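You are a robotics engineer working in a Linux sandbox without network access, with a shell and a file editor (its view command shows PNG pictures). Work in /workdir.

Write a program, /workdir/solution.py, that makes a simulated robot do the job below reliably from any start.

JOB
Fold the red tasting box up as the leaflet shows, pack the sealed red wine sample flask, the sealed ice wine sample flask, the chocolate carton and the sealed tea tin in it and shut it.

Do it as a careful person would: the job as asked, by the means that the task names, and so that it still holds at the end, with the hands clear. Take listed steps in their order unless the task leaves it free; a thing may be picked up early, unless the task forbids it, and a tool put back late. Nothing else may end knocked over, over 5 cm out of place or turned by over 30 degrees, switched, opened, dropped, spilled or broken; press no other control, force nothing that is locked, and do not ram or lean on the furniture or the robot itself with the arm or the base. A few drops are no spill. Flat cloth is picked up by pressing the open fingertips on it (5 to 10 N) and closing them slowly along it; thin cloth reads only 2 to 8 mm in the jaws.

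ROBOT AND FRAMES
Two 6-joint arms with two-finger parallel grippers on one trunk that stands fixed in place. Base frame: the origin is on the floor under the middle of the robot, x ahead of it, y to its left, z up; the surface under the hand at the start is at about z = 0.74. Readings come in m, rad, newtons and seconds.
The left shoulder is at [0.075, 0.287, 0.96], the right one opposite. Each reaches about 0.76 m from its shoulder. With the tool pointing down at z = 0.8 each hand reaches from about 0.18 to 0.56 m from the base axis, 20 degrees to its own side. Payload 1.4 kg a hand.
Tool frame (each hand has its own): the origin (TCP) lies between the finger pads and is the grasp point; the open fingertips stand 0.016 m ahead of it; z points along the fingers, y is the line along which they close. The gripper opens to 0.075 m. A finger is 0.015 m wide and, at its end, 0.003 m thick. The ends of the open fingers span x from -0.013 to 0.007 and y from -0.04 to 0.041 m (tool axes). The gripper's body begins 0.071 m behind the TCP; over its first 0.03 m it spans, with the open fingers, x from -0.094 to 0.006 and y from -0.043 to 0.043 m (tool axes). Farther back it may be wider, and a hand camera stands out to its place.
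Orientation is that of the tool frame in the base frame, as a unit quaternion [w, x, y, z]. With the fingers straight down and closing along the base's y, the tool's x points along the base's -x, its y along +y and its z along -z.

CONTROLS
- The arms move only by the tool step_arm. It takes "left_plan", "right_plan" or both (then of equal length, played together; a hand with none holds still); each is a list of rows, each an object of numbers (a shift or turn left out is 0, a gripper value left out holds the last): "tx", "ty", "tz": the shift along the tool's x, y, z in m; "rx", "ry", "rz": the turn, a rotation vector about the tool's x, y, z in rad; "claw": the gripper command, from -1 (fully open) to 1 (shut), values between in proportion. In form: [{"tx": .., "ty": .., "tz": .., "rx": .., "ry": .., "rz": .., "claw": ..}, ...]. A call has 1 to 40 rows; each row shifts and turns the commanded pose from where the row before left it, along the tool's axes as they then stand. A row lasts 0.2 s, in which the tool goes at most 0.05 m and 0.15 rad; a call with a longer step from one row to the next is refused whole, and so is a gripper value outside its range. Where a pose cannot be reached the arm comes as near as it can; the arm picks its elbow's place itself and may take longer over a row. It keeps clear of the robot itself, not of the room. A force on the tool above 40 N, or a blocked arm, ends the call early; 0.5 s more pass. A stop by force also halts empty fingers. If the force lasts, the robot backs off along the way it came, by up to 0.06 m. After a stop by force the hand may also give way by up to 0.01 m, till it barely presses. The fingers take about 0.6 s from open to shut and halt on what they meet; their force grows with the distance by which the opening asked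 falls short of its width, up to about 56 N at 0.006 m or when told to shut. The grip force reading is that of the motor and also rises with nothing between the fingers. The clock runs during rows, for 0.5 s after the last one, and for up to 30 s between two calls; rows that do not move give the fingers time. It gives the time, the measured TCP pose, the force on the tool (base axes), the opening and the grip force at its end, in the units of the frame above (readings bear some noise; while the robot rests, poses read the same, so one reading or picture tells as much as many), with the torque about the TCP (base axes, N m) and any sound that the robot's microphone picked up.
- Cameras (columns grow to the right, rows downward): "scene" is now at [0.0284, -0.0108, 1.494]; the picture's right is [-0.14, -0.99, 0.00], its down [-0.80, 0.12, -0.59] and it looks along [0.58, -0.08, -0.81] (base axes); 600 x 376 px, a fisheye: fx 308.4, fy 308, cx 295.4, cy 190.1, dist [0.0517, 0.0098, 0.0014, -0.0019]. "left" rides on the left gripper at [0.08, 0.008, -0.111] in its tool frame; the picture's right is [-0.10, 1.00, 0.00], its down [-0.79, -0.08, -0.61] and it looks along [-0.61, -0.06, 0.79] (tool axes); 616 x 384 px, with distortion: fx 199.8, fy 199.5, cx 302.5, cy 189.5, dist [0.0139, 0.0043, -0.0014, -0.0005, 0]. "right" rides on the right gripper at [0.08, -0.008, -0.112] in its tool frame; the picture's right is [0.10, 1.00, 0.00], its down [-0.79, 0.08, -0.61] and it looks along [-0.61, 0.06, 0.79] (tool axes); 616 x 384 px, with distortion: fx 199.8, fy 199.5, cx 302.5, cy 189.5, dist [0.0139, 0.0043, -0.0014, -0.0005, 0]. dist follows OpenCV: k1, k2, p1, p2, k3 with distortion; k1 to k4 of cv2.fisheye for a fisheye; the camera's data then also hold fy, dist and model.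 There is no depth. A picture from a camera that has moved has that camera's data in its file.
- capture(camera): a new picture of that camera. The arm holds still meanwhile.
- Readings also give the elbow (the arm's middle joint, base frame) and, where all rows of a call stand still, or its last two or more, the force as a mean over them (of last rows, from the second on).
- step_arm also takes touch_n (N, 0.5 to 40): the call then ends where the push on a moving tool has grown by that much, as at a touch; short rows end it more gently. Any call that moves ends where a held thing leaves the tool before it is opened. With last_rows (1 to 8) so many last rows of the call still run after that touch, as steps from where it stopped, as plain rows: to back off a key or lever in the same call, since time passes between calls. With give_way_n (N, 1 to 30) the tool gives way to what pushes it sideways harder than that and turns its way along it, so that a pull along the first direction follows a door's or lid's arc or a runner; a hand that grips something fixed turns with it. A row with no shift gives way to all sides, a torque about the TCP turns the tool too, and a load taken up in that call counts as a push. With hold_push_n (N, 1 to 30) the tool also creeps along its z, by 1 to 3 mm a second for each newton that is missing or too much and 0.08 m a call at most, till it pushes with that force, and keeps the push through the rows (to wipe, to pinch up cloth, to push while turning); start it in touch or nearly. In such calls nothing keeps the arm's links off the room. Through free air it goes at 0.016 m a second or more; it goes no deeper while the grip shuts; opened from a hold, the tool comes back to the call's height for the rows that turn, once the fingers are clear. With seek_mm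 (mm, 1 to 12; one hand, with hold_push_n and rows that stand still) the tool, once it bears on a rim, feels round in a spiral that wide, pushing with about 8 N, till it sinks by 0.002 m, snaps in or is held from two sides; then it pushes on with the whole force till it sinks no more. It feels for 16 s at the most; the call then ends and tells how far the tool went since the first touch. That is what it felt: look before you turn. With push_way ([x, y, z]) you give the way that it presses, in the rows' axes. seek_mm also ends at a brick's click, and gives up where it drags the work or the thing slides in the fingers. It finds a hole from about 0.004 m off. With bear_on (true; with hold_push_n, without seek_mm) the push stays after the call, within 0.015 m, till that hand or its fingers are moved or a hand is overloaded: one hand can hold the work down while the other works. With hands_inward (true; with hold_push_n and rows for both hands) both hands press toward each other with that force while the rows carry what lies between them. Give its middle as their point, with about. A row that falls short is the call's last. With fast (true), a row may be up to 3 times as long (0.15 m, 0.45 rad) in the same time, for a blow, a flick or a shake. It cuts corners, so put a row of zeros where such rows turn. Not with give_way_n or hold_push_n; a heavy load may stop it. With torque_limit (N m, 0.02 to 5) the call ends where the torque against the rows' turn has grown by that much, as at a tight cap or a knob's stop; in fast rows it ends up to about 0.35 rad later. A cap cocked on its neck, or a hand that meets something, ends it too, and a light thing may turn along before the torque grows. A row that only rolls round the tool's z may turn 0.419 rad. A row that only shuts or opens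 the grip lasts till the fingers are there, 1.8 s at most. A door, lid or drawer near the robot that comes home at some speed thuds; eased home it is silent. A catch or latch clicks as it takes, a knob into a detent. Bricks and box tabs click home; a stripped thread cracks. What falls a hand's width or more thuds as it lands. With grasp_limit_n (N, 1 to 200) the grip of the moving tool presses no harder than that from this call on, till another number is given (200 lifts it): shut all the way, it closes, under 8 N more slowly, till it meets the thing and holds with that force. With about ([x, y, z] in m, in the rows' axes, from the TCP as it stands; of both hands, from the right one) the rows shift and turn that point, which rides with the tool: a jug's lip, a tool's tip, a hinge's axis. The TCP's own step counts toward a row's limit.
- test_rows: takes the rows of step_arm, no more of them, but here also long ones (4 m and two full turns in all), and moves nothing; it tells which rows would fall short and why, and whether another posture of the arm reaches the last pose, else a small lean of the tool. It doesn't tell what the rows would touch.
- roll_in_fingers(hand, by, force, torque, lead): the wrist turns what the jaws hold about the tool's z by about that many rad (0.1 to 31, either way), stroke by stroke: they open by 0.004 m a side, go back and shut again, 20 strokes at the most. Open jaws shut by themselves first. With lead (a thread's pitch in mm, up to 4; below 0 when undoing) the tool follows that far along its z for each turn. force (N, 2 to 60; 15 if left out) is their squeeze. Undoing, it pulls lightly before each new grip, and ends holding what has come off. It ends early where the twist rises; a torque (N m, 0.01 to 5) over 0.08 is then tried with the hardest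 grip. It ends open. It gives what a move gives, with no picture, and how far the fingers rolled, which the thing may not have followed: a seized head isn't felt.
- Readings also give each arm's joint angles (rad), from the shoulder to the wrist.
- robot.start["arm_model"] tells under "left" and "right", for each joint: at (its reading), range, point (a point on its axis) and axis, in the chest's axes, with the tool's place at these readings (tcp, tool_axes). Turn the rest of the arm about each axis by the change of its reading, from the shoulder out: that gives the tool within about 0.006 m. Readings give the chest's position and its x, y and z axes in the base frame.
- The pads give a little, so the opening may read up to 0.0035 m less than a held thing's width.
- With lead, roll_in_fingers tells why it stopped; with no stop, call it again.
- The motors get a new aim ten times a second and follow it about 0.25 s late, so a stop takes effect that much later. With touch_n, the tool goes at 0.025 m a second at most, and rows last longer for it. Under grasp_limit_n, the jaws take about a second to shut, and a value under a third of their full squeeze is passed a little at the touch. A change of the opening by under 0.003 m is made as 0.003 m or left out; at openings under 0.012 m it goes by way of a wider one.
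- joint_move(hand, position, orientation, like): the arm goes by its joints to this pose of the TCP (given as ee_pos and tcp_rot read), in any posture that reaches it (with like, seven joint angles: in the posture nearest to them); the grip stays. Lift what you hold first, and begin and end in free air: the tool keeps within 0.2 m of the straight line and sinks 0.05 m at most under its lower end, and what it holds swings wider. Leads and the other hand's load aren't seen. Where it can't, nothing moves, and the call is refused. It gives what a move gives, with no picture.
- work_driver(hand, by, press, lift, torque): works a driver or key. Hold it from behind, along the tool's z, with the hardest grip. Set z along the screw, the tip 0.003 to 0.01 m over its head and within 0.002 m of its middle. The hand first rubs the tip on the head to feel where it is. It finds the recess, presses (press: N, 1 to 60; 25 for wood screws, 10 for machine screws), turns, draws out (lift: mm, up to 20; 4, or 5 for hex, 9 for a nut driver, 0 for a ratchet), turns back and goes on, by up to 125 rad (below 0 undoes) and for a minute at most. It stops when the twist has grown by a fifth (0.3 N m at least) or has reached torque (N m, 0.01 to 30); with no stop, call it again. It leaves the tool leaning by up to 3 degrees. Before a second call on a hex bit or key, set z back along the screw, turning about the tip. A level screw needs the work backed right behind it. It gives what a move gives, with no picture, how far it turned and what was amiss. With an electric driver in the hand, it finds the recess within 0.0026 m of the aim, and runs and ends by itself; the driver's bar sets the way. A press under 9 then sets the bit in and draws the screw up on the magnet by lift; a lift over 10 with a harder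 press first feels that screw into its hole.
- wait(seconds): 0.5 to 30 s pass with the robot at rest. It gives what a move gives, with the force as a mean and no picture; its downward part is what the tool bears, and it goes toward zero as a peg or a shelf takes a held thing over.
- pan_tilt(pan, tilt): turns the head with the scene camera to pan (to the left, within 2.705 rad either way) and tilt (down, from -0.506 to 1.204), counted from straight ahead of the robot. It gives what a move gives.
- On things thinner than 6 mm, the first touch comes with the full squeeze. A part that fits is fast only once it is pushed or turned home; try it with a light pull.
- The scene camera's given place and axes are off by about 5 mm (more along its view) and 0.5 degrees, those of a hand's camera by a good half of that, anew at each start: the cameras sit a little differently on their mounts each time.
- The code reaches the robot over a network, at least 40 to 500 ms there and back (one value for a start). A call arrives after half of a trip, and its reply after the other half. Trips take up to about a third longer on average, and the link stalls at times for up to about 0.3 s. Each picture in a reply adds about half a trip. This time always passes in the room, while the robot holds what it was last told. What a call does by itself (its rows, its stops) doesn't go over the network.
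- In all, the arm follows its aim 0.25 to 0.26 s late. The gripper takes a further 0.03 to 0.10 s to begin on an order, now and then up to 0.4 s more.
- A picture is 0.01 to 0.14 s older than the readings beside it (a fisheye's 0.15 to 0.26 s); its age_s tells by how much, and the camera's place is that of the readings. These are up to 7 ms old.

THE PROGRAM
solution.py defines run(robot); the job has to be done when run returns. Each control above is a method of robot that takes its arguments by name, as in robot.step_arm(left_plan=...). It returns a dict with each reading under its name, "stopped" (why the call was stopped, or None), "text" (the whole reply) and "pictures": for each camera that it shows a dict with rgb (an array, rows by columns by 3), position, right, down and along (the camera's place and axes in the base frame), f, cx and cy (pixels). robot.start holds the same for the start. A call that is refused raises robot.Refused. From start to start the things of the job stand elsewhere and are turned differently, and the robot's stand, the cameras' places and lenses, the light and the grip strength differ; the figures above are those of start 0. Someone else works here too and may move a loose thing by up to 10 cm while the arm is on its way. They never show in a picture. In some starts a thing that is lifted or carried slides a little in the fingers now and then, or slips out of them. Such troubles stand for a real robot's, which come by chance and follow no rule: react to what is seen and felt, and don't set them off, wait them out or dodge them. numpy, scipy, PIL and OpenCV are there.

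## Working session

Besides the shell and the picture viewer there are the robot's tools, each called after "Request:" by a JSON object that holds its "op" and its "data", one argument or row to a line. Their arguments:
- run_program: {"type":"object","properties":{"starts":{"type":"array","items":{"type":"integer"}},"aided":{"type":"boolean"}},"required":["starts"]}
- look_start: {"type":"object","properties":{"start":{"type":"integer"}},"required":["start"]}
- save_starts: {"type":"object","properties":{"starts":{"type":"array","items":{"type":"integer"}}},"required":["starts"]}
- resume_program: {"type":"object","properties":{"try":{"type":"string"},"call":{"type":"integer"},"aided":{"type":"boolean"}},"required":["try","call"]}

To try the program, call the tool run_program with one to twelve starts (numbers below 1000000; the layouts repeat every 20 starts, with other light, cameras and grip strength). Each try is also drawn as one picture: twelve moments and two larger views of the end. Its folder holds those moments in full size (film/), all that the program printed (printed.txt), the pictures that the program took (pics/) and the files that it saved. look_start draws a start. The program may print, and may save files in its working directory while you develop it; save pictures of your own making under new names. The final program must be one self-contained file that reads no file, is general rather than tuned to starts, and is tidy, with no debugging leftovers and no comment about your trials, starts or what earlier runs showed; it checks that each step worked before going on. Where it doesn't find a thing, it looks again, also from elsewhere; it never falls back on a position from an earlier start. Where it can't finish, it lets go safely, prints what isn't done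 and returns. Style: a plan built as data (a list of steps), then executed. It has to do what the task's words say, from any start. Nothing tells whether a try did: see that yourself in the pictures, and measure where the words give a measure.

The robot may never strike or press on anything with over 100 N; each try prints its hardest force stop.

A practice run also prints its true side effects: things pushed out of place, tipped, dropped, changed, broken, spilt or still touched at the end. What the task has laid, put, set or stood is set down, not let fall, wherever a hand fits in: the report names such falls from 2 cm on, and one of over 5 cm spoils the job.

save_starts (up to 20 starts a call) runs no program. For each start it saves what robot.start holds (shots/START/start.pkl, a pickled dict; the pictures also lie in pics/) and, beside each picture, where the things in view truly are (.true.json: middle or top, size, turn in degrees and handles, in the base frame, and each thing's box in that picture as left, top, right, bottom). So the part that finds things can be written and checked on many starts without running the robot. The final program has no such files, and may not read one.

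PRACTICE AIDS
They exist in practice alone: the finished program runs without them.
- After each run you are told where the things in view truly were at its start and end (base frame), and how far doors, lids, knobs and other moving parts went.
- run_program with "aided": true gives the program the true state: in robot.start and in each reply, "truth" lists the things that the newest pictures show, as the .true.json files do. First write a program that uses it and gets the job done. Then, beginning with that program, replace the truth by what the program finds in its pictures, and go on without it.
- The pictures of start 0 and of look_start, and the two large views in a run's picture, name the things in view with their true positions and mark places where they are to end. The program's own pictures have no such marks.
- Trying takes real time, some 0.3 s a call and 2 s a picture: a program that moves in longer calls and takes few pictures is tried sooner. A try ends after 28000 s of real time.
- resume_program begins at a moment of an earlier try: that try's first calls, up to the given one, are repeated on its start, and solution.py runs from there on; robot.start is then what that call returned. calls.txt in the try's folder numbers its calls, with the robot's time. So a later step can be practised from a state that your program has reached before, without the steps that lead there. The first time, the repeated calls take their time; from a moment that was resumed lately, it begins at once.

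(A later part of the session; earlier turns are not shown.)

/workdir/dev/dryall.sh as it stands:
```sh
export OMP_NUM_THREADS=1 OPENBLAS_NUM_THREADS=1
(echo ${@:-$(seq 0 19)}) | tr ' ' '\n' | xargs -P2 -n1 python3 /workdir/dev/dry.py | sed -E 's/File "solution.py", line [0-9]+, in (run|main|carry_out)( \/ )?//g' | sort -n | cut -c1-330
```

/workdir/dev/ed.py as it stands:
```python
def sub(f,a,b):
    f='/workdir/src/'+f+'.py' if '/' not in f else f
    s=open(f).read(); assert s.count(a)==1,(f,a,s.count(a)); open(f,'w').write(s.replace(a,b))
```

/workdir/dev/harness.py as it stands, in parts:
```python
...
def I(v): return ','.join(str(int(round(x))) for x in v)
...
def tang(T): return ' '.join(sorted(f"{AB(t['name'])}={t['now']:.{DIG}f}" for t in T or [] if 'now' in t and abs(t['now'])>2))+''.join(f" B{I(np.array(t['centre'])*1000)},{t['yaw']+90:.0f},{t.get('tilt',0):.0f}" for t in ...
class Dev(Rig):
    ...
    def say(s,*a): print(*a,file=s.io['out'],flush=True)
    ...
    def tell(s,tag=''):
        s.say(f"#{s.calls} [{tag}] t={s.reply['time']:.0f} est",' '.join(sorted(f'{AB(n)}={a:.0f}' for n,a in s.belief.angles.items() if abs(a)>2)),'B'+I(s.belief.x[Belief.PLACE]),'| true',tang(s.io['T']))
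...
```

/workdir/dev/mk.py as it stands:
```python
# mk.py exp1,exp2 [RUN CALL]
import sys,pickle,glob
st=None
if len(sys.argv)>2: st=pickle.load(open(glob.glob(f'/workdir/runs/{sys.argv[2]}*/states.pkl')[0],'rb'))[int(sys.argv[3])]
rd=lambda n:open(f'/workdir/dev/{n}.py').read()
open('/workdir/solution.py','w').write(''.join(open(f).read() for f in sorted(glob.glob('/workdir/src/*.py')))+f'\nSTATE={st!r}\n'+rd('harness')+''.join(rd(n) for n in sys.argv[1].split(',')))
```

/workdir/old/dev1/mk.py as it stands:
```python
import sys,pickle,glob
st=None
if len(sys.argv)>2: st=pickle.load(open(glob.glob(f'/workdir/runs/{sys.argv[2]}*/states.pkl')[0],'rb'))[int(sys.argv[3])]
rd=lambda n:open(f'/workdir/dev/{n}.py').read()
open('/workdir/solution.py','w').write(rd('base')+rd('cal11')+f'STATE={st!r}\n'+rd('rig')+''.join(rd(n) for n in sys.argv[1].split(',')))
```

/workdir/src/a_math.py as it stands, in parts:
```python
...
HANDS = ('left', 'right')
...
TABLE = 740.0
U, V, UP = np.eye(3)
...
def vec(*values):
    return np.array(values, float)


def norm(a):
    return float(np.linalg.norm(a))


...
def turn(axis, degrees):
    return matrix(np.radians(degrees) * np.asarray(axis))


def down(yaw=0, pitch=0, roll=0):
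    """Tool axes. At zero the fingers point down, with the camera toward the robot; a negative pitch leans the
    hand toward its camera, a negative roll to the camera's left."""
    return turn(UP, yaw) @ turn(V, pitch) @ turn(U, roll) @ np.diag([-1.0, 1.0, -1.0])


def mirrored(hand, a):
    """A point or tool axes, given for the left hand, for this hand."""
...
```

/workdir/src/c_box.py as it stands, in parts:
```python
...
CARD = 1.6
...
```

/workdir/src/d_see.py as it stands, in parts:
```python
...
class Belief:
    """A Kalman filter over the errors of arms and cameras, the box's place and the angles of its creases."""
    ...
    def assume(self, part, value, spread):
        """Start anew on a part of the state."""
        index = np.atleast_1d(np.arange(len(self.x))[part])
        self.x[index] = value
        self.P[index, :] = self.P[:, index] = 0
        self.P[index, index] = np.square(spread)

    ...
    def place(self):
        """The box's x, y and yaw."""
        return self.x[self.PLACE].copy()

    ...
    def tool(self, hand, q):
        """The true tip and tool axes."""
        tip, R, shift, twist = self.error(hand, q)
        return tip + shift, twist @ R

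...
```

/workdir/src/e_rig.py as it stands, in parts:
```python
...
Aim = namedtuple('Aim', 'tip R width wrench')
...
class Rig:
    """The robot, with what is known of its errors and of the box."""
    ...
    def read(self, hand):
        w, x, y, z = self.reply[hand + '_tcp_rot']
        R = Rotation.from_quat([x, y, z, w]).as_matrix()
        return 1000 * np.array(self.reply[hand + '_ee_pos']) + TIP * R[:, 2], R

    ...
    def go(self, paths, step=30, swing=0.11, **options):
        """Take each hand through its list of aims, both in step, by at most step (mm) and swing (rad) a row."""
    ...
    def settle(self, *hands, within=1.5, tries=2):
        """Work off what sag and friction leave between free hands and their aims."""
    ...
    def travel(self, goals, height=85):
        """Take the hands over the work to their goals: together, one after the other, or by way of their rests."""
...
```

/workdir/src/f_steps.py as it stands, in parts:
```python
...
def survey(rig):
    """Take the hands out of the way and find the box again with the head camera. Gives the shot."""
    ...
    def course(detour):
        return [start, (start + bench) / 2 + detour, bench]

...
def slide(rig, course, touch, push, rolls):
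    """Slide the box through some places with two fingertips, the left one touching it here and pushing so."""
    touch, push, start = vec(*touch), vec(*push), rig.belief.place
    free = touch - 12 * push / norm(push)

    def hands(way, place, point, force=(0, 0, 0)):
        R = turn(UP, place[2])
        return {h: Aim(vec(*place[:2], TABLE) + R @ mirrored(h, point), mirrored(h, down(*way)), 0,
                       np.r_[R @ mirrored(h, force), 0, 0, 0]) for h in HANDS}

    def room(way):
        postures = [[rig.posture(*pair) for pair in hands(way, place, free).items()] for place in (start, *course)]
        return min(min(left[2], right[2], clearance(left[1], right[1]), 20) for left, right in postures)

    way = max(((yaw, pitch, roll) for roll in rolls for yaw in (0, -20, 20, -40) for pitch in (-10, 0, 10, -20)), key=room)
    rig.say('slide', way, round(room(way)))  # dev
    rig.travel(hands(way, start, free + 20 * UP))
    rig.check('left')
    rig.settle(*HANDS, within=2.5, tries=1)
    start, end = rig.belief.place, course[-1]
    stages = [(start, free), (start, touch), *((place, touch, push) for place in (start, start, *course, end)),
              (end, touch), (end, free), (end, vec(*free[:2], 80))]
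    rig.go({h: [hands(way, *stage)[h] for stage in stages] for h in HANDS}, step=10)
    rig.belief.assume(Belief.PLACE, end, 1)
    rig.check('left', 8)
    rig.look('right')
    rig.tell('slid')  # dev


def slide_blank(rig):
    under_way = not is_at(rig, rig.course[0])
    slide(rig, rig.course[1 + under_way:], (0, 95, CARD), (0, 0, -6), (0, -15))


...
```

Request:
{"op": "run_program", "data": {
  "starts": [8,4,0,13],
  "aided": true
}}

```text
start 8: the program ran to its end; ended at 102 s after 73 calls; force stops 0; side effects: none; picture: runs/034_start8/film.png
truly, at the start (base frame, m): red tasting box middle [0.406, 0.012, 0.741], turned -95.0 degrees; sealed red wine sample flask middle [0.348, 0.291, 0.75], turned -89.0 degrees; red tasting box inside top [0.408, 0.012, 0.742], turned -95.0 degrees; sealed ice wine sample flask middle [0.5, 0.269, 0.75], turned -99.0 degrees; chocolate carton middle [0.305, -0.2, 0.75], turned 175.0 degrees; sealed tea tin middle [0.508, -0.208, 0.751], turned 47.0 degrees; red tasting box left front ear middle [0.327, 0.152, 0.741], turned to -0.0 degrees (shut 90.0, open 0.0); red tasting box right front ear middle [0.303, -0.11, 0.741], turned to -0.0 degrees (shut 90.0, open 0.0); red tasting box wall top middle [0.288, 0.023, 0.741], turned to -0.0 degrees (shut 90.0, open 0.0); red tasting box front wall middle [0.316, 0.021, 0.741], turned to -0.0 degrees (shut 90.0, open 0.0); red tasting box left side middle [0.419, 0.144, 0.741], turned to 0.0 degrees (shut 90.0, open 0.0); red tasting box inner wall middle [0.26, 0.026, 0.741], turned to -0.0 degrees (shut 90.0, open 0.0); red tasting box right side middle [0.394, -0.119, 0.741], turned to 0.0 degrees (shut 90.0, open 0.0); red tasting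 box left back ear middle [0.508, 0.135, 0.741], turned to 0.0 degrees (shut 90.0, open 0.0); red tasting box back wall middle [0.497, 0.004, 0.741], turned to -0.0 degrees (shut 90.0, open 0.0); red tasting box right back ear middle [0.484, -0.127, 0.741], turned to 0.0 degrees (shut 90.0, open 0.0)
truly, at the end (base frame, m): red tasting box middle [0.391, 0.005, 0.741], turned -93.0 degrees; sealed red wine sample flask middle [0.348, 0.291, 0.75], turned -89.0 degrees; red tasting box inside top [0.392, 0.005, 0.742], turned -93.0 degrees; sealed ice wine sample flask middle [0.5, 0.269, 0.75], turned -99.0 degrees; chocolate carton middle [0.299, -0.26, 0.75], turned 174.0 degrees; sealed tea tin middle [0.508, -0.208, 0.751], turned 47.0 degrees; red tasting box right side middle [0.385, -0.127, 0.741], turned to 0.0 degrees (shut 90.0, open 0.0); red tasting box left side middle [0.397, 0.137, 0.741], turned to 0.0 degrees (shut 90.0, open 0.0); red tasting box left front ear middle [0.306, 0.14, 0.741], turned to 0.0 degrees (shut 90.0, open 0.0); red tasting box right front ear middle [0.294, -0.123, 0.741], turned to 0.0 degrees (shut 90.0, open 0.0); red tasting box right back ear middle [0.475, -0.131, 0.741], turned to 0.0 degrees (shut 90.0, open 0.0); red tasting box left back ear middle [0.487, 0.132, 0.741], turned to 0.0 degrees (shut 90.0, open 0.0); red tasting box front wall middle [0.301, 0.009, 0.741], turned to 0.0 degrees (shut 90.0, open 0.0); red tasting box wall top middle [0.272, 0.01, 0.741], turned to 0.0 degrees (shut 90.0, open 0.0); red tasting box back wall middle [0.482, 0.001, 0.741], turned to -0.0 degrees (shut 90.0, open 0.0); red tasting box inner wall middle [0.244, 0.011, 0.741], turned to -0.0 degrees (shut 90.0, open 0.0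)
truly, parts that move: red tasting box left front ear turns from 90 (shut) to 0 (open) degrees: -0 at the start, -0 to -0 on the way, 0 at the end; red tasting box right front ear turns from 90 (shut) to 0 (open) degrees: -0 at the start, -0 to -0 on the way, 0 at the end; red tasting box wall top turns from 90 (shut) to 0 (open) degrees: -0 at the start, -0 to -0 on the way, 0 at the end; red tasting box front wall turns from 90 (shut) to 0 (open) degrees: -0 at the start, -0 to -0 on the way, 0 at the end; red tasting box left side turns from 90 (shut) to 0 (open) degrees: 0 at the start, 0 to 0 on the way, 0 at the end; red tasting box inner wall turns from 90 (shut) to 0 (open) degrees: -0 at the start, -0 to -0 on the way, -0 at the end; red tasting box right side turns from 90 (shut) to 0 (open) degrees: 0 at the start, 0 to 0 on the way, 0 at the end; red tasting box left back ear turns from 90 (shut) to 0 (open) degrees: 0 at the start, 0 to 0 on the way, 0 at the end

start 4: the program ran to its end; ended at 110 s after 65 calls; force stops 0; side effects: none; picture: runs/034_start4/film.png
truly, at the start (base frame, m): red tasting box middle [0.413, 0.011, 0.741], turned -126.0 degrees; sealed red wine sample flask middle [0.3, 0.221, 0.75], turned -103.0 degrees; red tasting box inside top [0.413, 0.01, 0.742], turned -126.0 degrees; sealed ice wine sample flask middle [0.526, 0.22, 0.75], turned 100.0 degrees; chocolate carton middle [0.332, -0.235, 0.75], turned 172.0 degrees; sealed tea tin middle [0.466, -0.278, 0.751], turned 133.0 degrees; red tasting box right back ear middle [0.408, -0.148, 0.741], turned to 0.0 degrees (shut 90.0, open 0.0); red tasting box right side middle [0.335, -0.096, 0.741], turned to 0.0 degrees (shut 90.0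, open 0.0); red tasting box right lid wing middle [0.487, -0.194, 0.741], turned to 0.0 degrees (shut 90.0, open 0.0); red tasting box inner wall middle [0.294, 0.098, 0.741], turned to -0.0 degrees (shut 90.0, open 0.0); red tasting box right front ear middle [0.261, -0.041, 0.741], turned to -0.0 degrees (shut 90.0, open 0.0); red tasting box wall top middle [0.316, 0.081, 0.741], turned to -0.0 degrees (shut 90.0, open 0.0); red tasting box back wall middle [0.486, -0.042, 0.741], turned to -0.0 degrees (shut 90.0, open 0.0); red tasting box front wall middle [0.339, 0.065, 0.741], turned to -0.0 degrees (shut 90.0, open 0.0); red tasting box lid middle [0.556, -0.094, 0.741], turned to -0.0 degrees (shut 90.0, open 0.0); red tasting box left front ear middle [0.416, 0.171, 0.741], turned to -0.0 degrees (shut 90.0, open 0.0)
truly, at the end (base frame, m): red tasting box middle [0.391, -0.001, 0.741], turned -106.0 degrees; sealed red wine sample flask middle [0.3, 0.221, 0.75], turned -103.0 degrees; red tasting box inside top [0.392, -0.002, 0.742], turned -106.0 degrees; sealed ice wine sample flask middle [0.526, 0.22, 0.75], turned 100.0 degrees; chocolate carton middle [0.332, -0.235, 0.75], turned 172.0 degrees; sealed tea tin middle [0.466, -0.278, 0.751], turned 133.0 degrees; red tasting box right side middle [0.355, -0.129, 0.741], turned to 0.0 degrees (shut 90.0, open 0.0); red tasting box left side middle [0.426, 0.126, 0.741], turned to 0.0 degrees (shut 90.0, open 0.0); red tasting box left front ear middle [0.338, 0.15, 0.741], turned to 0.0 degrees (shut 90.0, open 0.0); red tasting box right back ear middle [0.442, -0.152, 0.741], turned to 0.0 degrees (shut 90.0, open 0.0); red tasting box front wall middle [0.303, 0.023, 0.741], turned to 0.0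 degrees (shut 90.0, open 0.0); red tasting box right front ear middle [0.267, -0.104, 0.741], turned to 0.0 degrees (shut 90.0, open 0.0); red tasting box back wall middle [0.478, -0.026, 0.741], turned to -0.0 degrees (shut 90.0, open 0.0); red tasting box wall top middle [0.276, 0.031, 0.741], turned to 0.0 degrees (shut 90.0, open 0.0); red tasting box left back ear middle [0.513, 0.102, 0.741], turned to 0.0 degrees (shut 90.0, open 0.0); red tasting box inner wall middle [0.249, 0.038, 0.741], turned to -0.0 degrees (shut 90.0, open 0.0)
truly, parts that move: red tasting box right back ear turns from 90 (shut) to 0 (open) degrees: 0 at the start, 0 to 0 on the way, 0 at the end; red tasting box right side turns from 90 (shut) to 0 (open) degrees: 0 at the start, 0 to 0 on the way, 0 at the end; red tasting box right lid wing turns from 90 (shut) to 0 (open) degrees: 0 at the start, 0 to 0 on the way, 0 at the end; red tasting box inner wall turns from 90 (shut) to 0 (open) degrees: -0 at the start, -0 to -0 on the way, -0 at the end; red tasting box right front ear turns from 90 (shut) to 0 (open) degrees: -0 at the start, -0 to -0 on the way, 0 at the end; red tasting box wall top turns from 90 (shut) to 0 (open) degrees: -0 at the start, -0 to -0 on the way, 0 at the end; red tasting box back wall turns from 90 (shut) to 0 (open) degrees: -0 at the start, -0 to -0 on the way, -0 at the end; red tasting box front wall turns from 90 (shut) to 0 (open) degrees: -0 at the start, -0 to -0 on the way, 0 at the end

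start 0: the program ran to its end; ended at 135 s after 91 calls; force stops 0; side effects: none; picture: runs/034_start0/film.png
truly, at the start (base frame, m): red tasting box middle [0.298, -0.033, 0.741], turned -76.0 degrees; sealed red wine sample flask middle [0.347, 0.212, 0.75], turned -92.0 degrees; red tasting box inside top [0.299, -0.033, 0.742], turned -76.0 degrees; sealed ice wine sample flask middle [0.459, 0.225, 0.75], turned -176.0 degrees; chocolate carton middle [0.3, -0.279, 0.75], turned -158.0 degrees; sealed tea tin middle [0.535, -0.22, 0.751], turned 14.0 degrees; red tasting box right front ear middle [0.24, -0.183, 0.741], turned to -0.0 degrees (shut 90.0, open 0.0); red tasting box right side middle [0.329, -0.162, 0.741], turned to 0.0 degrees (shut 90.0, open 0.0); red tasting box left side middle [0.267, 0.095, 0.741], turned to 0.0 degrees (shut 90.0, open 0.0); red tasting box left front ear middle [0.178, 0.073, 0.741], turned to -0.0 degrees (shut 90.0, open 0.0); red tasting box right back ear middle [0.416, -0.14, 0.741], turned to 0.0 degrees (shut 90.0, open 0.0); red tasting box front wall middle [0.209, -0.055, 0.741], turned to -0.0 degrees (shut 90.0, open 0.0); red tasting box left back ear middle [0.354, 0.116, 0.741], turned to 0.0 degrees (shut 90.0, open 0.0); red tasting box wall top middle [0.182, -0.061, 0.741], turned to -0.0 degrees (shut 90.0, open 0.0); red tasting box inner wall middle [0.155, -0.068, 0.741], turned to -0.0 degrees (shut 90.0, open 0.0); red tasting box back wall middle [0.386, -0.012, 0.741], turned to -0.0 degrees (shut 90.0, open 0.0)
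truly, at the end (base frame, m): red tasting box middle [0.332, -0.057, 0.741], turned -84.0 degrees; sealed red wine sample flask middle [0.347, 0.212, 0.75], turned -92.0 degrees; red tasting box inside top [0.333, -0.057, 0.742], turned -84.0 degrees; sealed ice wine sample flask middle [0.459, 0.225, 0.75], turned -176.0 degrees; chocolate carton middle [0.306, -0.341, 0.75], turned -159.0 degrees; sealed tea tin middle [0.501, -0.299, 0.751], turned 14.0 degrees; red tasting box right side middle [0.347, -0.188, 0.741], turned to 0.0 degrees (shut 90.0, open 0.0); red tasting box left side middle [0.317, 0.075, 0.741], turned to 0.0 degrees (shut 90.0, open 0.0); red tasting box left back ear middle [0.406, 0.084, 0.741], turned to 0.0 degrees (shut 90.0, open 0.0); red tasting box right front ear middle [0.256, -0.198, 0.741], turned to 0.0 degrees (shut 90.0, open 0.0); red tasting box right back ear middle [0.436, -0.177, 0.741], turned to 0.0 degrees (shut 90.0, open 0.0); red tasting box back wall middle [0.422, -0.046, 0.741], turned to -0.0 degrees (shut 90.0, open 0.0); red tasting box left front ear middle [0.226, 0.064, 0.741], turned to 0.0 degrees (shut 90.0, open 0.0); red tasting box front wall middle [0.241, -0.067, 0.741], turned to 0.0 degrees (shut 90.0, open 0.0); red tasting box wall top middle [0.213, -0.07, 0.741], turned to -0.0 degrees (shut 90.0, open 0.0); red tasting box left lid wing middle [0.498, 0.085, 0.741], turned to 0.0 degrees (shut 90.0, open 0.0)
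truly, parts that move: red tasting box right front ear turns from 90 (shut) to 0 (open) degrees: -0 at the start, -0 to -0 on the way, 0 at the end; red tasting box right side turns from 90 (shut) to 0 (open) degrees: 0 at the start, 0 to 0 on the way, 0 at the end; red tasting box left side turns from 90 (shut) to 0 (open) degrees: 0 at the start, 0 to 0 on the way, 0 at the end; red tasting box left front ear turns from 90 (shut) to 0 (open) degrees: -0 at the start, -0 to -0 on the way, 0 at the end; red tasting box right back ear turns from 90 (shut) to 0 (open) degrees: 0 at the start, 0 to 0 on the way, 0 at the end; red tasting box front wall turns from 90 (shut) to 0 (open) degrees: -0 at the start, -0 to -0 on the way, 0 at the end; red tasting box left back ear turns from 90 (shut) to 0 (open) degrees: 0 at the start, 0 to 0 on the way, 0 at the end; red tasting box wall top turns from 90 (shut) to 0 (open) degrees: -0 at the start, -0 to -0 on the way, -0 at the end

start 13: the program ran to its end; ended at 87 s after 53 calls; force stops 0; side effects: none; picture: runs/034_start13/film.png
truly, at the start (base frame, m): red tasting box middle [0.441, -0.067, 0.741], turned -57.0 degrees; sealed red wine sample flask middle [0.291, 0.151, 0.75], turned -84.0 degrees; red tasting box inside top [0.442, -0.066, 0.742], turned -57.0 degrees; sealed ice wine sample flask middle [0.463, 0.182, 0.75], turned -120.0 degrees; chocolate carton middle [0.388, -0.386, 0.75], turned -143.0 degrees; sealed tea tin middle [0.483, -0.329, 0.751], turned 63.0 degrees; red tasting box left side middle [0.37, 0.044, 0.741], turned to 0.0 degrees (shut 90.0, open 0.0); red tasting box left front ear middle [0.293, -0.005, 0.741], turned to -0.0 degrees (shut 90.0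, open 0.0); red tasting box left back ear middle [0.446, 0.093, 0.741], turned to 0.0 degrees (shut 90.0, open 0.0); red tasting box inner wall middle [0.318, -0.146, 0.741], turned to -0.0 degrees (shut 90.0, open 0.0); red tasting box left lid wing middle [0.528, 0.134, 0.741], turned to 0.0 degrees (shut 90.0, open 0.0); red tasting box front wall middle [0.365, -0.116, 0.741], turned to -0.0 degrees (shut 90.0, open 0.0); red tasting box wall top middle [0.341, -0.131, 0.741], turned to -0.0 degrees (shut 90.0, open 0.0); red tasting box right front ear middle [0.436, -0.227, 0.741], turned to -0.0 degrees (shut 90.0, open 0.0); red tasting box back wall middle [0.518, -0.018, 0.741], turned to -0.0 degrees (shut 90.0, open 0.0); red tasting box lid middle [0.591, 0.029, 0.741], turned to -0.0 degrees (shut 90.0, open 0.0)
truly, at the end (base frame, m): red tasting box middle [0.38, -0.057, 0.741], turned -80.0 degrees; sealed red wine sample flask middle [0.291, 0.151, 0.75], turned -84.0 degrees; red tasting box inside top [0.381, -0.057, 0.742], turned -80.0 degrees; sealed ice wine sample flask middle [0.463, 0.182, 0.75], turned -120.0 degrees; chocolate carton middle [0.388, -0.386, 0.75], turned -143.0 degrees; sealed tea tin middle [0.483, -0.329, 0.751], turned 63.0 degrees; red tasting box left side middle [0.358, 0.073, 0.741], turned to 0.0 degrees (shut 90.0, open 0.0); red tasting box right side middle [0.402, -0.187, 0.741], turned to 0.0 degrees (shut 90.0, open 0.0); red tasting box right front ear middle [0.312, -0.202, 0.741], turned to 0.0 degrees (shut 90.0, open 0.0); red tasting box left back ear middle [0.447, 0.088, 0.741], turned to 0.0 degrees (shut 90.0, open 0.0); red tasting box left front ear middle [0.268, 0.058, 0.741], turned to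 0.0 degrees (shut 90.0, open 0.0); red tasting box front wall middle [0.291, -0.072, 0.741], turned to 0.0 degrees (shut 90.0, open 0.0); red tasting box right back ear middle [0.491, -0.171, 0.741], turned to 0.0 degrees (shut 90.0, open 0.0); red tasting box wall top middle [0.263, -0.077, 0.741], turned to -0.0 degrees (shut 90.0, open 0.0); red tasting box back wall middle [0.469, -0.041, 0.741], turned to -0.0 degrees (shut 90.0, open 0.0); red tasting box inner wall middle [0.235, -0.081, 0.741], turned to -0.0 degrees (shut 90.0, open 0.0)
truly, parts that move: red tasting box left side turns from 90 (shut) to 0 (open) degrees: 0 at the start, 0 to 0 on the way, 0 at the end; red tasting box left front ear turns from 90 (shut) to 0 (open) degrees: -0 at the start, -0 to -0 on the way, 0 at the end; red tasting box left back ear turns from 90 (shut) to 0 (open) degrees: 0 at the start, 0 to 0 on the way, 0 at the end; red tasting box inner wall turns from 90 (shut) to 0 (open) degrees: -0 at the start, -0 to -0 on the way, -0 at the end; red tasting box left lid wing turns from 90 (shut) to 0 (open) degrees: 0 at the start, 0 to 0 on the way, 0 at the end; red tasting box front wall turns from 90 (shut) to 0 (open) degrees: -0 at the start, -0 to -0 on the way, 0 at the end; red tasting box wall top turns from 90 (shut) to 0 (open) degrees: -0 at the start, -0 to -0 on the way, -0 at the end; red tasting box right front ear turns from 90 (shut) to 0 (open) degrees: -0 at the start, -0 to -0 on the way, 0 at the end
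```

```bash
cd /workdir; for s in 8 4 0 13; do echo --$s; grep -v -E "sight|pick_up|carry " runs/034_start$s/out.txt | cut -c1-220; done
```

```text
--8
== #0 find the flat box 
== #31 choose where to fold it 
course [404.  13.  -5.] [389.   6.  -3.] [375.   0.   0.] cost 0.0 gaps [84. 85. 86. 89. 95.] 88
== #33 set the chocolate carton aside 
way (np.float64(84.0), 0) 15
== #49 slide the flat box into place 
slide (0, -10, 0) 20
#53 slide l -35,82,72 e 1,2,-8 F -1,-1,0 w0 r -21,-111,73 e -2,-2,-7 F 1,1,0 w0 |  B396,7,741,-3,0
#55 [slid] t=72 est  B392,7,-3 | true  B396,7,741,-3,0
== #55 slide the flat box into place 1
slide (0, -10, 0) 20
#59 slide l -23,91,72 e 0,4,-8 F 2,0,-1 w0 r -12,-104,73 e 0,-1,-7 F 0,0,0 w0 |  B394,6,741,-3,0
#61 [slid] t=82 est  B390,5,-3 | true  B394,6,741,-3,0
== #61 slide the flat box into place 2
slide (0, -10, 0) 20
#65 slide l -21,92,74 e -1,5,-6 F 3,-2,-1 w0 r -11,-104,71 e -1,-2,-9 F 0,0,-1 w0 |  B392,5,741,-3,0
#67 [slid] t=92 est  B387,5,-3 | true  B392,5,741,-3,0
== #67 slide the flat box into place 3
slide (0, -10, 0) 20
#71 slide l -20,93,77 e -2,4,-3 F 0,0,-1 w0 r -12,-103,73 e -3,-2,-7 F -1,-2,-1 w0 |  B391,5,741,-3,0
#73 [slid] t=102 est  B386,4,-3 | true  B391,5,741,-3,0
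#73 File "solution.py", line 1681, in run / File "solution.py", line 1688, in main / File "solution.py", line 1622, in carry_out <run_path>.Failed: 4 tries did not do it
--4
== #0 find the flat box 
== #31 choose where to fold it 
course [405.  14. -36.] [390.   7. -18.] [375.   0.   0.] cost 0.0 gaps [ 1. 24.  9. 21. 37.] 108
== #33 slide the flat box into place 
slide (0, -10, 0) 20
#37 slide l -74,48,74 e -2,1,-6 F -2,2,-1 w0 r 36,-108,76 e -4,-2,-4 F 1,0,0 w0 |  B401,5,741,-27,0
#38 look left FAILED
#39 look right FAILED
#40 look scene FAILED
#40 MISHAP the box is not where it was
#41 let_go l -3,98,78 e -2,1,-7 F 1,-1,0 w14 |  B401,5,741,-27,0
#42 let_go r -7,-96,80 e -3,-2,-5 F -3,-2,-1 w14 |  B401,5,741,-27,0
== #44 slide the flat box into place 1
slide (0, -10, 0) 20
#47 slide l -59,70,74 e -3,1,-6 F 2,-1,-1 w0 r 27,-101,76 e -3,-1,-4 F 0,0,-1 w0 |  B395,2,741,-21,0
#48 look left FAILED
#49 look right FAILED
#50 look scene FAILED
#50 MISHAP the box is not where it was
#51 let_go l -4,98,79 e -2,1,-6 F 1,0,0 w14 |  B395,2,741,-21,0
#52 let_go r -6,-96,80 e -3,-1,-5 F 0,0,0 w14 |  B395,2,741,-21,0
== #54 slide the flat box into place 2
slide (0, -10, 0) 20
#58 slide l -46,82,74 e -1,3,-6 F 2,-2,-1 w0 r 21,-98,76 e -4,-1,-4 F 0,0,0 w0 |  B392,-1,741,-17,0
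#60 [slid] t=99 est  B384,3,-17 | true  B392,-1,741,-17,0
== #60 slide the flat box into place 3
slide (0, -10, 0) 20
#63 slide l -38,89,74 e -3,4,-6 F 0,0,-1 w0 r 17,-96,75 e -2,0,-5 F -1,-1,-1 w0 |  B391,-1,741,-16,0
#65 [slid] t=109 est  B382,2,-15 | true  B391,-1,741,-16,0
#65 File "solution.py", line 1681, in run / File "solution.py", line 1688, in main / File "solution.py", line 1622, in carry_out <run_path>.Failed: 4 tries did not do it
--0
== #0 find the flat box 
== #31 choose where to fold it 
course [296. -34.  13.] [321. -49.   7.] [345. -65.   0.] cost 2.3 gaps [16. 34. 59. 67. 81.] 13
== #33 set the chocolate carton aside 
way (np.float64(291.0), 0) 15
== #50 set the tea tin aside 
way (np.float64(330.0), 0) 15
== #69 slide the flat box into place 
slide (0, 10, 0) 20
#73 slide l 60,51,72 e -3,0,-8 F -1,1,-1 w0 r 18,-128,77 e -3,6,-3 F -2,0,0 w0 |  B324,-50,741,8,0
#75 [slid] t=106 est  B323,-52,7 | true  B324,-50,741,8,0
== #75 slide the flat box into place 1
slide (0, 0, 0) 20
#79 slide l 28,78,73 e -4,-1,-7 F 0,0,-1 w0 r 5,-107,76 e -4,3,-4 F 1,0,0 w0 |  B330,-55,741,7,0
#81 [slid] t=116 est  B331,-56,6 | true  B330,-55,741,7,0
== #81 slide the flat box into place 2
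slide (0, -10, 0) 20
#84 slide l 19,84,74 e -5,-1,-6 F 0,2,-2 w0 r -1,-102,76 e -5,2,-4 F 0,0,-2 w0 |  B331,-56,741,7,0
#86 [slid] t=126 est  B333,-57,6 | true  B331,-56,741,7,0
== #86 slide the flat box into place 3
slide (0, -10, 0) 20
#89 slide l 19,86,73 e -4,0,-7 F -2,2,-1 w0 r -3,-101,75 e -5,1,-5 F -2,0,0 w0 |  B332,-57,741,6,0
#91 [slid] t=135 est  B334,-58,6 | true  B332,-57,741,6,0
#91 File "solution.py", line 1681, in run / File "solution.py", line 1688, in main / File "solution.py", line 1622, in carry_out <run_path>.Failed: 4 tries did not do it
--13
== #0 find the flat box 
== #28 choose where to fold it 
course [448. -64.  34.] [412. -57.  17.] [375. -50.   0.] cost 0.5 gaps [ 4. 14. 29. 35. 27.] 93
== #30 slide the flat box into place 
slide (0, -10, 0) 20
#34 slide l -3,133,73 e -2,2,-7 F 2,0,-1 w0 r -109,-27,73 e -3,0,-7 F 0,-1,-2 w0 |  B396,-60,741,17,0
#35 look left FAILED
#37 [slid] t=55 est  B400,-56,18 | true  B396,-60,741,17,0
== #37 slide the flat box into place 1
slide (0, -10, 0) 20
#40 slide l 3,105,73 e -2,1,-7 F 0,0,-1 w0 r -57,-80,74 e -5,-4,-6 F 0,1,-1 w0 |  B387,-58,741,13,0
#42 [slid] t=66 est  B392,-54,13 | true  B387,-58,741,13,0
== #42 slide the flat box into place 2
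slide (0, -10, 0) 20
#46 slide l 4,103,74 e -3,1,-6 F 1,-1,0 w0 r -37,-87,73 e -1,-3,-7 F 0,0,0 w0 |  B382,-58,741,11,0
#48 [slid] t=77 est  B386,-53,11 | true  B382,-58,741,11,0
== #48 slide the flat box into place 3
slide (0, -10, 0) 20
#51 slide l 6,101,74 e -3,1,-6 F 1,0,-1 w0 r -28,-92,73 e 0,-5,-7 F 0,0,0 w0 |  B380,-57,741,10,0
#53 [slid] t=87 est  B384,-52,10 | true  B380,-57,741,10,0
#53 File "solution.py", line 1681, in run / File "solution.py", line 1688, in main / File "solution.py", line 1622, in carry_out <run_path>.Failed: 4 tries did not do it
```

```bash
cd /workdir; cat > dev/e10.py <<'EOF'
def main(g):
    rig=g
    def hands(way, place, point, force=(0, 0, 0)):
        R = turn(UP, place[2])
        return {h: Aim(vec(*place[:2], TABLE) + R @ mirrored(h, point), mirrored(h, down(*way)), 0,
                       np.r_[R @ mirrored(h, force), 0, 0, 0]) for h in HANDS}
    def rep(tag):
        g.say(tag,*[f"{h[0]} {I(g.tool(h)[0]-TABLE*UP)} e {I(g.tool(h)[0]-g.aim[h].tip)} F {I(g.reply[h+'_contact_force'])}" for h in HANDS],tang(g.io['T']))
    for way,F,end in (((0,-10,0),6,vec(375,0,0)),((0,0,0),12,vec(375,0,0)),((0,0,0),12,vec(420,0,-10))):
        start=rig.belief.place; touch=vec(0,95,CARD)
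        rig.travel(hands(way,start,touch+32*UP)); rig.settle(*HANDS,within=2.5,tries=1)
        Rig.go(g,{h:[hands(way,*s)[h] for s in ((start,touch),(start,touch,-F*UP))] for h in HANDS},step=10); rep('down')
        for p in np.linspace(start,end,5)[1:]:
            Rig.go(g,{h:[hands(way,p,touch,-F*UP)[h]] for h in HANDS},step=10); rep('mv')
        Rig.go(g,{h:[hands(way,end,touch+z*UP)[h] for z in (0,80)] for h in HANDS},step=10); rep('up')
        survey(g); g.tell()
EOF
python3 dev/mk.py e10 034_start4 33
```

```text
(no output)
```

Request:
{"op": "resume_program", "data": {
  "try": "034_start4",
  "call": 34,
  "aided": true
}}

```text
start 4: the program ran to its end; ended at 49 s after 1 calls; force stops 0; side effects: tasting box left side is still touched; picture: runs/035_start4/film.png
truly, at the start (base frame, m): red tasting box middle [0.413, 0.011, 0.741], turned -126.0 degrees; sealed red wine sample flask middle [0.3, 0.221, 0.75], turned -103.0 degrees; red tasting box inside top [0.413, 0.01, 0.742], turned -126.0 degrees; sealed ice wine sample flask middle [0.526, 0.22, 0.75], turned 100.0 degrees; chocolate carton middle [0.332, -0.235, 0.75], turned 172.0 degrees; sealed tea tin middle [0.466, -0.278, 0.751], turned 133.0 degrees; red tasting box right back ear middle [0.408, -0.148, 0.741], turned to 0.0 degrees (shut 90.0, open 0.0); red tasting box right side middle [0.335, -0.096, 0.741], turned to 0.0 degrees (shut 90.0, open 0.0); red tasting box right lid wing middle [0.487, -0.194, 0.741], turned to 0.0 degrees (shut 90.0, open 0.0); red tasting box inner wall middle [0.294, 0.098, 0.741], turned to -0.0 degrees (shut 90.0, open 0.0); red tasting box right front ear middle [0.261, -0.041, 0.741], turned to -0.0 degrees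 (shut 90.0, open 0.0); red tasting box wall top middle [0.316, 0.081, 0.741], turned to -0.0 degrees (shut 90.0, open 0.0); red tasting box back wall middle [0.486, -0.042, 0.741], turned to -0.0 degrees (shut 90.0, open 0.0); red tasting box front wall middle [0.339, 0.065, 0.741], turned to -0.0 degrees (shut 90.0, open 0.0); red tasting box lid middle [0.556, -0.094, 0.741], turned to -0.0 degrees (shut 90.0, open 0.0); red tasting box left front ear middle [0.416, 0.171, 0.741], turned to -0.0 degrees (shut 90.0, open 0.0)
truly, at the end (base frame, m): red tasting box middle [0.412, 0.011, 0.741], turned -126.0 degrees; sealed red wine sample flask middle [0.3, 0.221, 0.75], turned -103.0 degrees; red tasting box inside top [0.413, 0.01, 0.742], turned -126.0 degrees; sealed ice wine sample flask middle [0.526, 0.22, 0.75], turned 100.0 degrees; chocolate carton middle [0.332, -0.235, 0.75], turned 172.0 degrees; sealed tea tin middle [0.466, -0.278, 0.751], turned 133.0 degrees; red tasting box left back ear middle [0.563, 0.064, 0.741], turned to 0.0 degrees (shut 90.0, open 0.0); red tasting box left side middle [0.49, 0.118, 0.741], turned to 0.0 degrees (shut 90.0, open 0.0); red tasting box back wall middle [0.486, -0.042, 0.741], turned to 0.0 degrees (shut 90.0, open 0.0); red tasting box left lid wing middle [0.631, 0.003, 0.741], turned to 0.0 degrees (shut 90.0, open 0.0); red tasting box front wall middle [0.339, 0.065, 0.741], turned to 0.0 degrees (shut 90.0, open 0.0); red tasting box lid middle [0.556, -0.094, 0.741], turned to -0.0 degrees (shut 90.0, open 0.0); red tasting box left front ear middle [0.416, 0.171, 0.741], turned to 0.0 degrees (shut 90.0, open 0.0); red tasting box right side middle [0.335, -0.096, 0.741], turned to 0.0 degrees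 (shut 90.0, open 0.0); red tasting box right back ear middle [0.407, -0.148, 0.741], turned to 0.0 degrees (shut 90.0, open 0.0); red tasting box wall top middle [0.316, 0.081, 0.741], turned to 0.0 degrees (shut 90.0, open 0.0)
truly, parts that move: red tasting box right back ear turns from 90 (shut) to 0 (open) degrees: 0 at the start, 0 to 0 on the way, 0 at the end; red tasting box right side turns from 90 (shut) to 0 (open) degrees: 0 at the start, 0 to 0 on the way, 0 at the end; red tasting box right lid wing turns from 90 (shut) to 0 (open) degrees: 0 at the start, 0 to 0 on the way, 0 at the end; red tasting box inner wall turns from 90 (shut) to 0 (open) degrees: -0 at the start, -0 to -0 on the way, -0 at the end; red tasting box right front ear turns from 90 (shut) to 0 (open) degrees: -0 at the start, -0 to -0 on the way, -0 at the end; red tasting box wall top turns from 90 (shut) to 0 (open) degrees: -0 at the start, -0 to -0 on the way, 0 at the end; red tasting box back wall turns from 90 (shut) to 0 (open) degrees: -0 at the start, -0 to -0 on the way, 0 at the end; red tasting box front wall turns from 90 (shut) to 0 (open) degrees: -0 at the start, -0 to -0 on the way, 0 at the end
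```

```bash
cd /workdir; cat runs/035*/out.txt
```

```text
#34 !! [('left hand out of reach, approached as far as the arm can', "row 4 (row 4: the arm can't take that pose from this posture; short by 0.03 m and 0.052 rad)"), ('right hand out of reach, approached as 
#34 File "solution.py", line 1681, in run / File "solution.py", line 1694, in main / File "solution.py", line 882, in travel / File "solution.py", line 1658, in go / File "solution.py", line 801, in go <run_path>.Failed: a move was cut short (out of reach)
```

```bash
cd /workdir; sed -n 28,40p runs/034_start4/calls.txt | cut -c1-120; head -4 runs/034_start4/calls.txt | cut -c1-120;  head -4 runs/033_start8/calls.txt | cut -c1-120
```

```text
28 31.8 s capture
29 35.1 s step_arm
30 35.2 s capture
31 35.5 s capture
32 39.7 s step_arm
33 39.8 s capture
34 46.8 s step_arm
35 46.9 s capture
36 47.9 s step_arm
37 55.1 s step_arm
38 55.2 s capture
39 55.8 s capture
40 56.4 s capture
1 3.7 s step_arm
2 5.0 s pan_tilt
3 6.2 s wait
4 6.3 s capture
1 2.9 s step_arm
2 4.3 s pan_tilt
3 5.4 s wait
4 5.4 s capture
```

Request:
{"op": "resume_program", "data": {
  "try": "034_start4",
  "call": 33,
  "aided": true
}}

```text
start 4: the program ran to its end; ended at 96 s after 29 calls; force stops 0; side effects: none; picture: runs/036_start4/film.png
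truly, at the start (base frame, m): red tasting box middle [0.413, 0.011, 0.741], turned -126.0 degrees; sealed red wine sample flask middle [0.3, 0.221, 0.75], turned -103.0 degrees; red tasting box inside top [0.413, 0.01, 0.742], turned -126.0 degrees; sealed ice wine sample flask middle [0.526, 0.22, 0.75], turned 100.0 degrees; chocolate carton middle [0.332, -0.235, 0.75], turned 172.0 degrees; sealed tea tin middle [0.466, -0.278, 0.751], turned 133.0 degrees; red tasting box right back ear middle [0.408, -0.148, 0.741], turned to 0.0 degrees (shut 90.0, open 0.0); red tasting box right side middle [0.335, -0.096, 0.741], turned to 0.0 degrees (shut 90.0, open 0.0); red tasting box right lid wing middle [0.487, -0.194, 0.741], turned to 0.0 degrees (shut 90.0, open 0.0); red tasting box inner wall middle [0.294, 0.098, 0.741], turned to -0.0 degrees (shut 90.0, open 0.0); red tasting box right front ear middle [0.261, -0.041, 0.741], turned to -0.0 degrees (shut 90.0, open 0.0); red tasting box wall top middle [0.316, 0.081, 0.741], turned to -0.0 degrees (shut 90.0, open 0.0); red tasting box back wall middle [0.486, -0.042, 0.741], turned to -0.0 degrees (shut 90.0, open 0.0); red tasting box front wall middle [0.339, 0.065, 0.741], turned to -0.0 degrees (shut 90.0, open 0.0); red tasting box lid middle [0.556, -0.094, 0.741], turned to -0.0 degrees (shut 90.0, open 0.0); red tasting box left front ear middle [0.416, 0.171, 0.741], turned to -0.0 degrees (shut 90.0, open 0.0)
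truly, at the end (base frame, m): red tasting box middle [0.405, -0.004, 0.741], turned -111.0 degrees; sealed red wine sample flask middle [0.3, 0.221, 0.75], turned -103.0 degrees; red tasting box inside top [0.406, -0.004, 0.742], turned -111.0 degrees; sealed ice wine sample flask middle [0.526, 0.22, 0.75], turned 100.0 degrees; chocolate carton middle [0.332, -0.235, 0.75], turned 172.0 degrees; sealed tea tin middle [0.466, -0.278, 0.751], turned 133.0 degrees; red tasting box left front ear middle [0.366, 0.152, 0.741], turned to 0.0 degrees (shut 90.0, open 0.0); red tasting box right back ear middle [0.442, -0.159, 0.741], turned to 0.0 degrees (shut 90.0, open 0.0); red tasting box right side middle [0.358, -0.127, 0.741], turned to 0.0 degrees (shut 90.0, open 0.0); red tasting box right front ear middle [0.273, -0.094, 0.741], turned to 0.0 degrees (shut 90.0, open 0.0); red tasting box right lid wing middle [0.531, -0.182, 0.741], turned to 0.0 degrees (shut 90.0, open 0.0); red tasting box left side middle [0.452, 0.12, 0.741], turned to 0.0 degrees (shut 90.0, open 0.0); red tasting box inner wall middle [0.267, 0.049, 0.741], turned to 0.0 degrees (shut 90.0, open 0.0); red tasting box wall top middle [0.294, 0.039, 0.741], turned to 0.0 degrees (shut 90.0, open 0.0); red tasting box front wall middle [0.32, 0.029, 0.741], turned to 0.0 degrees (shut 90.0, open 0.0)
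truly, parts that move: red tasting box right back ear turns from 90 (shut) to 0 (open) degrees: 0 at the start, 0 to 0 on the way, 0 at the end; red tasting box right side turns from 90 (shut) to 0 (open) degrees: 0 at the start, 0 to 0 on the way, 0 at the end; red tasting box right lid wing turns from 90 (shut) to 0 (open) degrees: 0 at the start, 0 to 0 on the way, 0 at the end; red tasting box inner wall turns from 90 (shut) to 0 (open) degrees: -0 at the start, -0 to -0 on the way, 0 at the end; red tasting box right front ear turns from 90 (shut) to 0 (open) degrees: -0 at the start, -0 to -0 on the way, 0 at the end; red tasting box wall top turns from 90 (shut) to 0 (open) degrees: -0 at the start, -0 to -0 on the way, 0 at the end; red tasting box back wall turns from 90 (shut) to 0 (open) degrees: -0 at the start, -0 to -0 on the way, -0 at the end; red tasting box front wall turns from 90 (shut) to 0 (open) degrees: -0 at the start, -0 to -0 on the way, 0 at the end
```

```bash
cd /workdir; cat runs/036*/out.txt
```

```text
down l 462,90,2 e 1,-1,1 F 2,-2,8 r 348,-63,4 e -1,0,3 F -1,-1,9  B413,11,741,-36,0
mv l 459,89,3 e 19,-6,1 F 4,-2,8 r 349,-65,4 e -5,9,3 F -1,2,9  B413,11,741,-36,0
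mv l 451,89,3 e 32,-8,2 F 4,-2,4 r 350,-67,4 e -11,16,3 F -1,2,7  B412,11,741,-35,0
mv l 429,91,4 e 32,-6,2 F 4,-1,6 r 352,-75,4 e -15,15,3 F -1,2,6  B407,9,741,-32,0
mv l 408,91,4 e 33,-4,2 F 6,-1,4 r 356,-82,4 e -19,13,2 F -2,2,8  B404,6,741,-29,0
up l 374,98,75 e -1,3,-7 F 0,0,-1 r 371,-95,76 e -4,0,-5 F 1,0,-2  B401,5,741,-27,0
#43 [] t=59 est  B397,10,-27 | true  B401,5,741,-27,0
down l 440,92,0 e -1,-3,-2 F -2,0,13 r 352,-74,2 e -2,1,1 F 0,0,14  B402,5,741,-27,0
mv l 438,90,1 e 14,-6,-1 F 5,-2,15 r 353,-75,2 e -6,7,1 F -1,1,14  B401,5,741,-27,0
mv l 436,90,1 e 28,-7,-1 F 5,0,13 r 353,-76,2 e -11,12,1 F -1,2,12  B401,5,741,-27,0
mv l 435,90,1 e 43,-7,-1 F 6,0,13 r 353,-76,2 e -16,16,1 F -3,4,13  B401,5,741,-27,0
mv l 431,89,2 e 56,-6,0 F 7,0,11 r 354,-78,3 e -21,17,1 F -2,4,10  B401,4,741,-27,0
up l 375,96,74 e 0,1,-8 F 0,0,0 r 371,-93,76 e -4,2,-6 F -2,-1,-1  B399,-2,741,-23,0
#52 [] t=77 est  B395,4,-23 | true  B399,-2,741,-23,0
down l 432,92,0 e 0,1,-2 F -1,0,15 r 355,-84,2 e -3,-1,1 F -1,-1,13  B399,-2,741,-23,0
mv l 432,92,0 e -1,0,-2 F -2,-1,13 r 357,-86,2 e -12,0,1 F -2,1,13  B399,-2,741,-23,0
mv l 432,93,0 e -2,-1,-2 F -2,-1,12 r 357,-87,2 e -24,2,0 F -4,2,14  B399,-2,741,-23,0
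mv l 432,93,0 e -3,-1,-2 F 2,-3,14 r 358,-88,2 e -34,4,1 F -4,2,14  B399,-2,741,-23,0
mv l 432,93,0 e -4,-1,-2 F -2,-1,13 r 359,-88,2 e -45,5,1 F -4,4,13  B399,-2,741,-23,0
up l 435,94,72 e -2,0,-9 F 0,0,-1 r 400,-94,76 e -4,-1,-6 F 0,0,-1  B405,-4,741,-21,0
#62 [] t=96 est  B400,3,-21 | true  B405,-4,741,-21,0
```

```bash
cd /workdir; python3 - <<'EOF'
exec(open('dev/ed.py').read())
sub('f_steps','''    start, end = rig.belief.place, course[-1]
    stages = [(start, free), (start, touch), *((place, touch, push) for place in (start, start, *course, end)),
              (end, touch), (end, free), (end, vec(*free[:2], 80))]
    rig.go({h: [hands(way, *stage)[h] for stage in stages] for h in HANDS}, step=10)
    rig.belief.assume(Belief.PLACE, end, 1)
''','''    start, end = rig.belief.place, course[-1]
    rig.go({h: [hands(way, start, *stage)[h] for stage in ((free,), (touch,), (touch, push))] for h in HANDS}, step=10)
    offsets = {h: rig.tool(h)[0] - rig.aim[h].tip for h in HANDS}
    for place, pull in [*((place, 2) for place in course), (end, 2.8), (end, 3.6), (end, 4.5)]:
        aims = {h: aim._replace(tip=aim.tip + offsets[h]) for h, aim in hands(way, place, touch, push).items()}
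        lags = {h: (aim.tip - rig.tool(h)[0]) * [1, 1, 0] for h, aim in aims.items()}
        if max(map(norm, lags.values())) > 4:
            rig.go({h: [aim._replace(wrench=aim.wrench + np.r_[pull * lags[h] / max(norm(lags[h]), 4), 0, 0, 0])]
                    for h, aim in aims.items()}, step=10)
    stages = [(touch, push), (touch,), (free,), (vec(*free[:2], 80),)]
    rig.go({h: [hands(way, end, *stage)[h] for stage in stages] for h in HANDS}, step=15)
    rig.belief.assume(Belief.PLACE, end, 1)
''')
sub('f_steps',"(0, 95, CARD), (0, 0, -6)","(0, 95, CARD), (0, 0, -4)")
EOF
python3 dev/mk.py e9; sh dev/dryall.sh 4
```

```text
4 course [413.  11. -36.] [394. -10. -18.] [375.   0.   0.] cost 0.0 gaps [ 2. 25. 22. 28. 34.] 106 sim s 462
```

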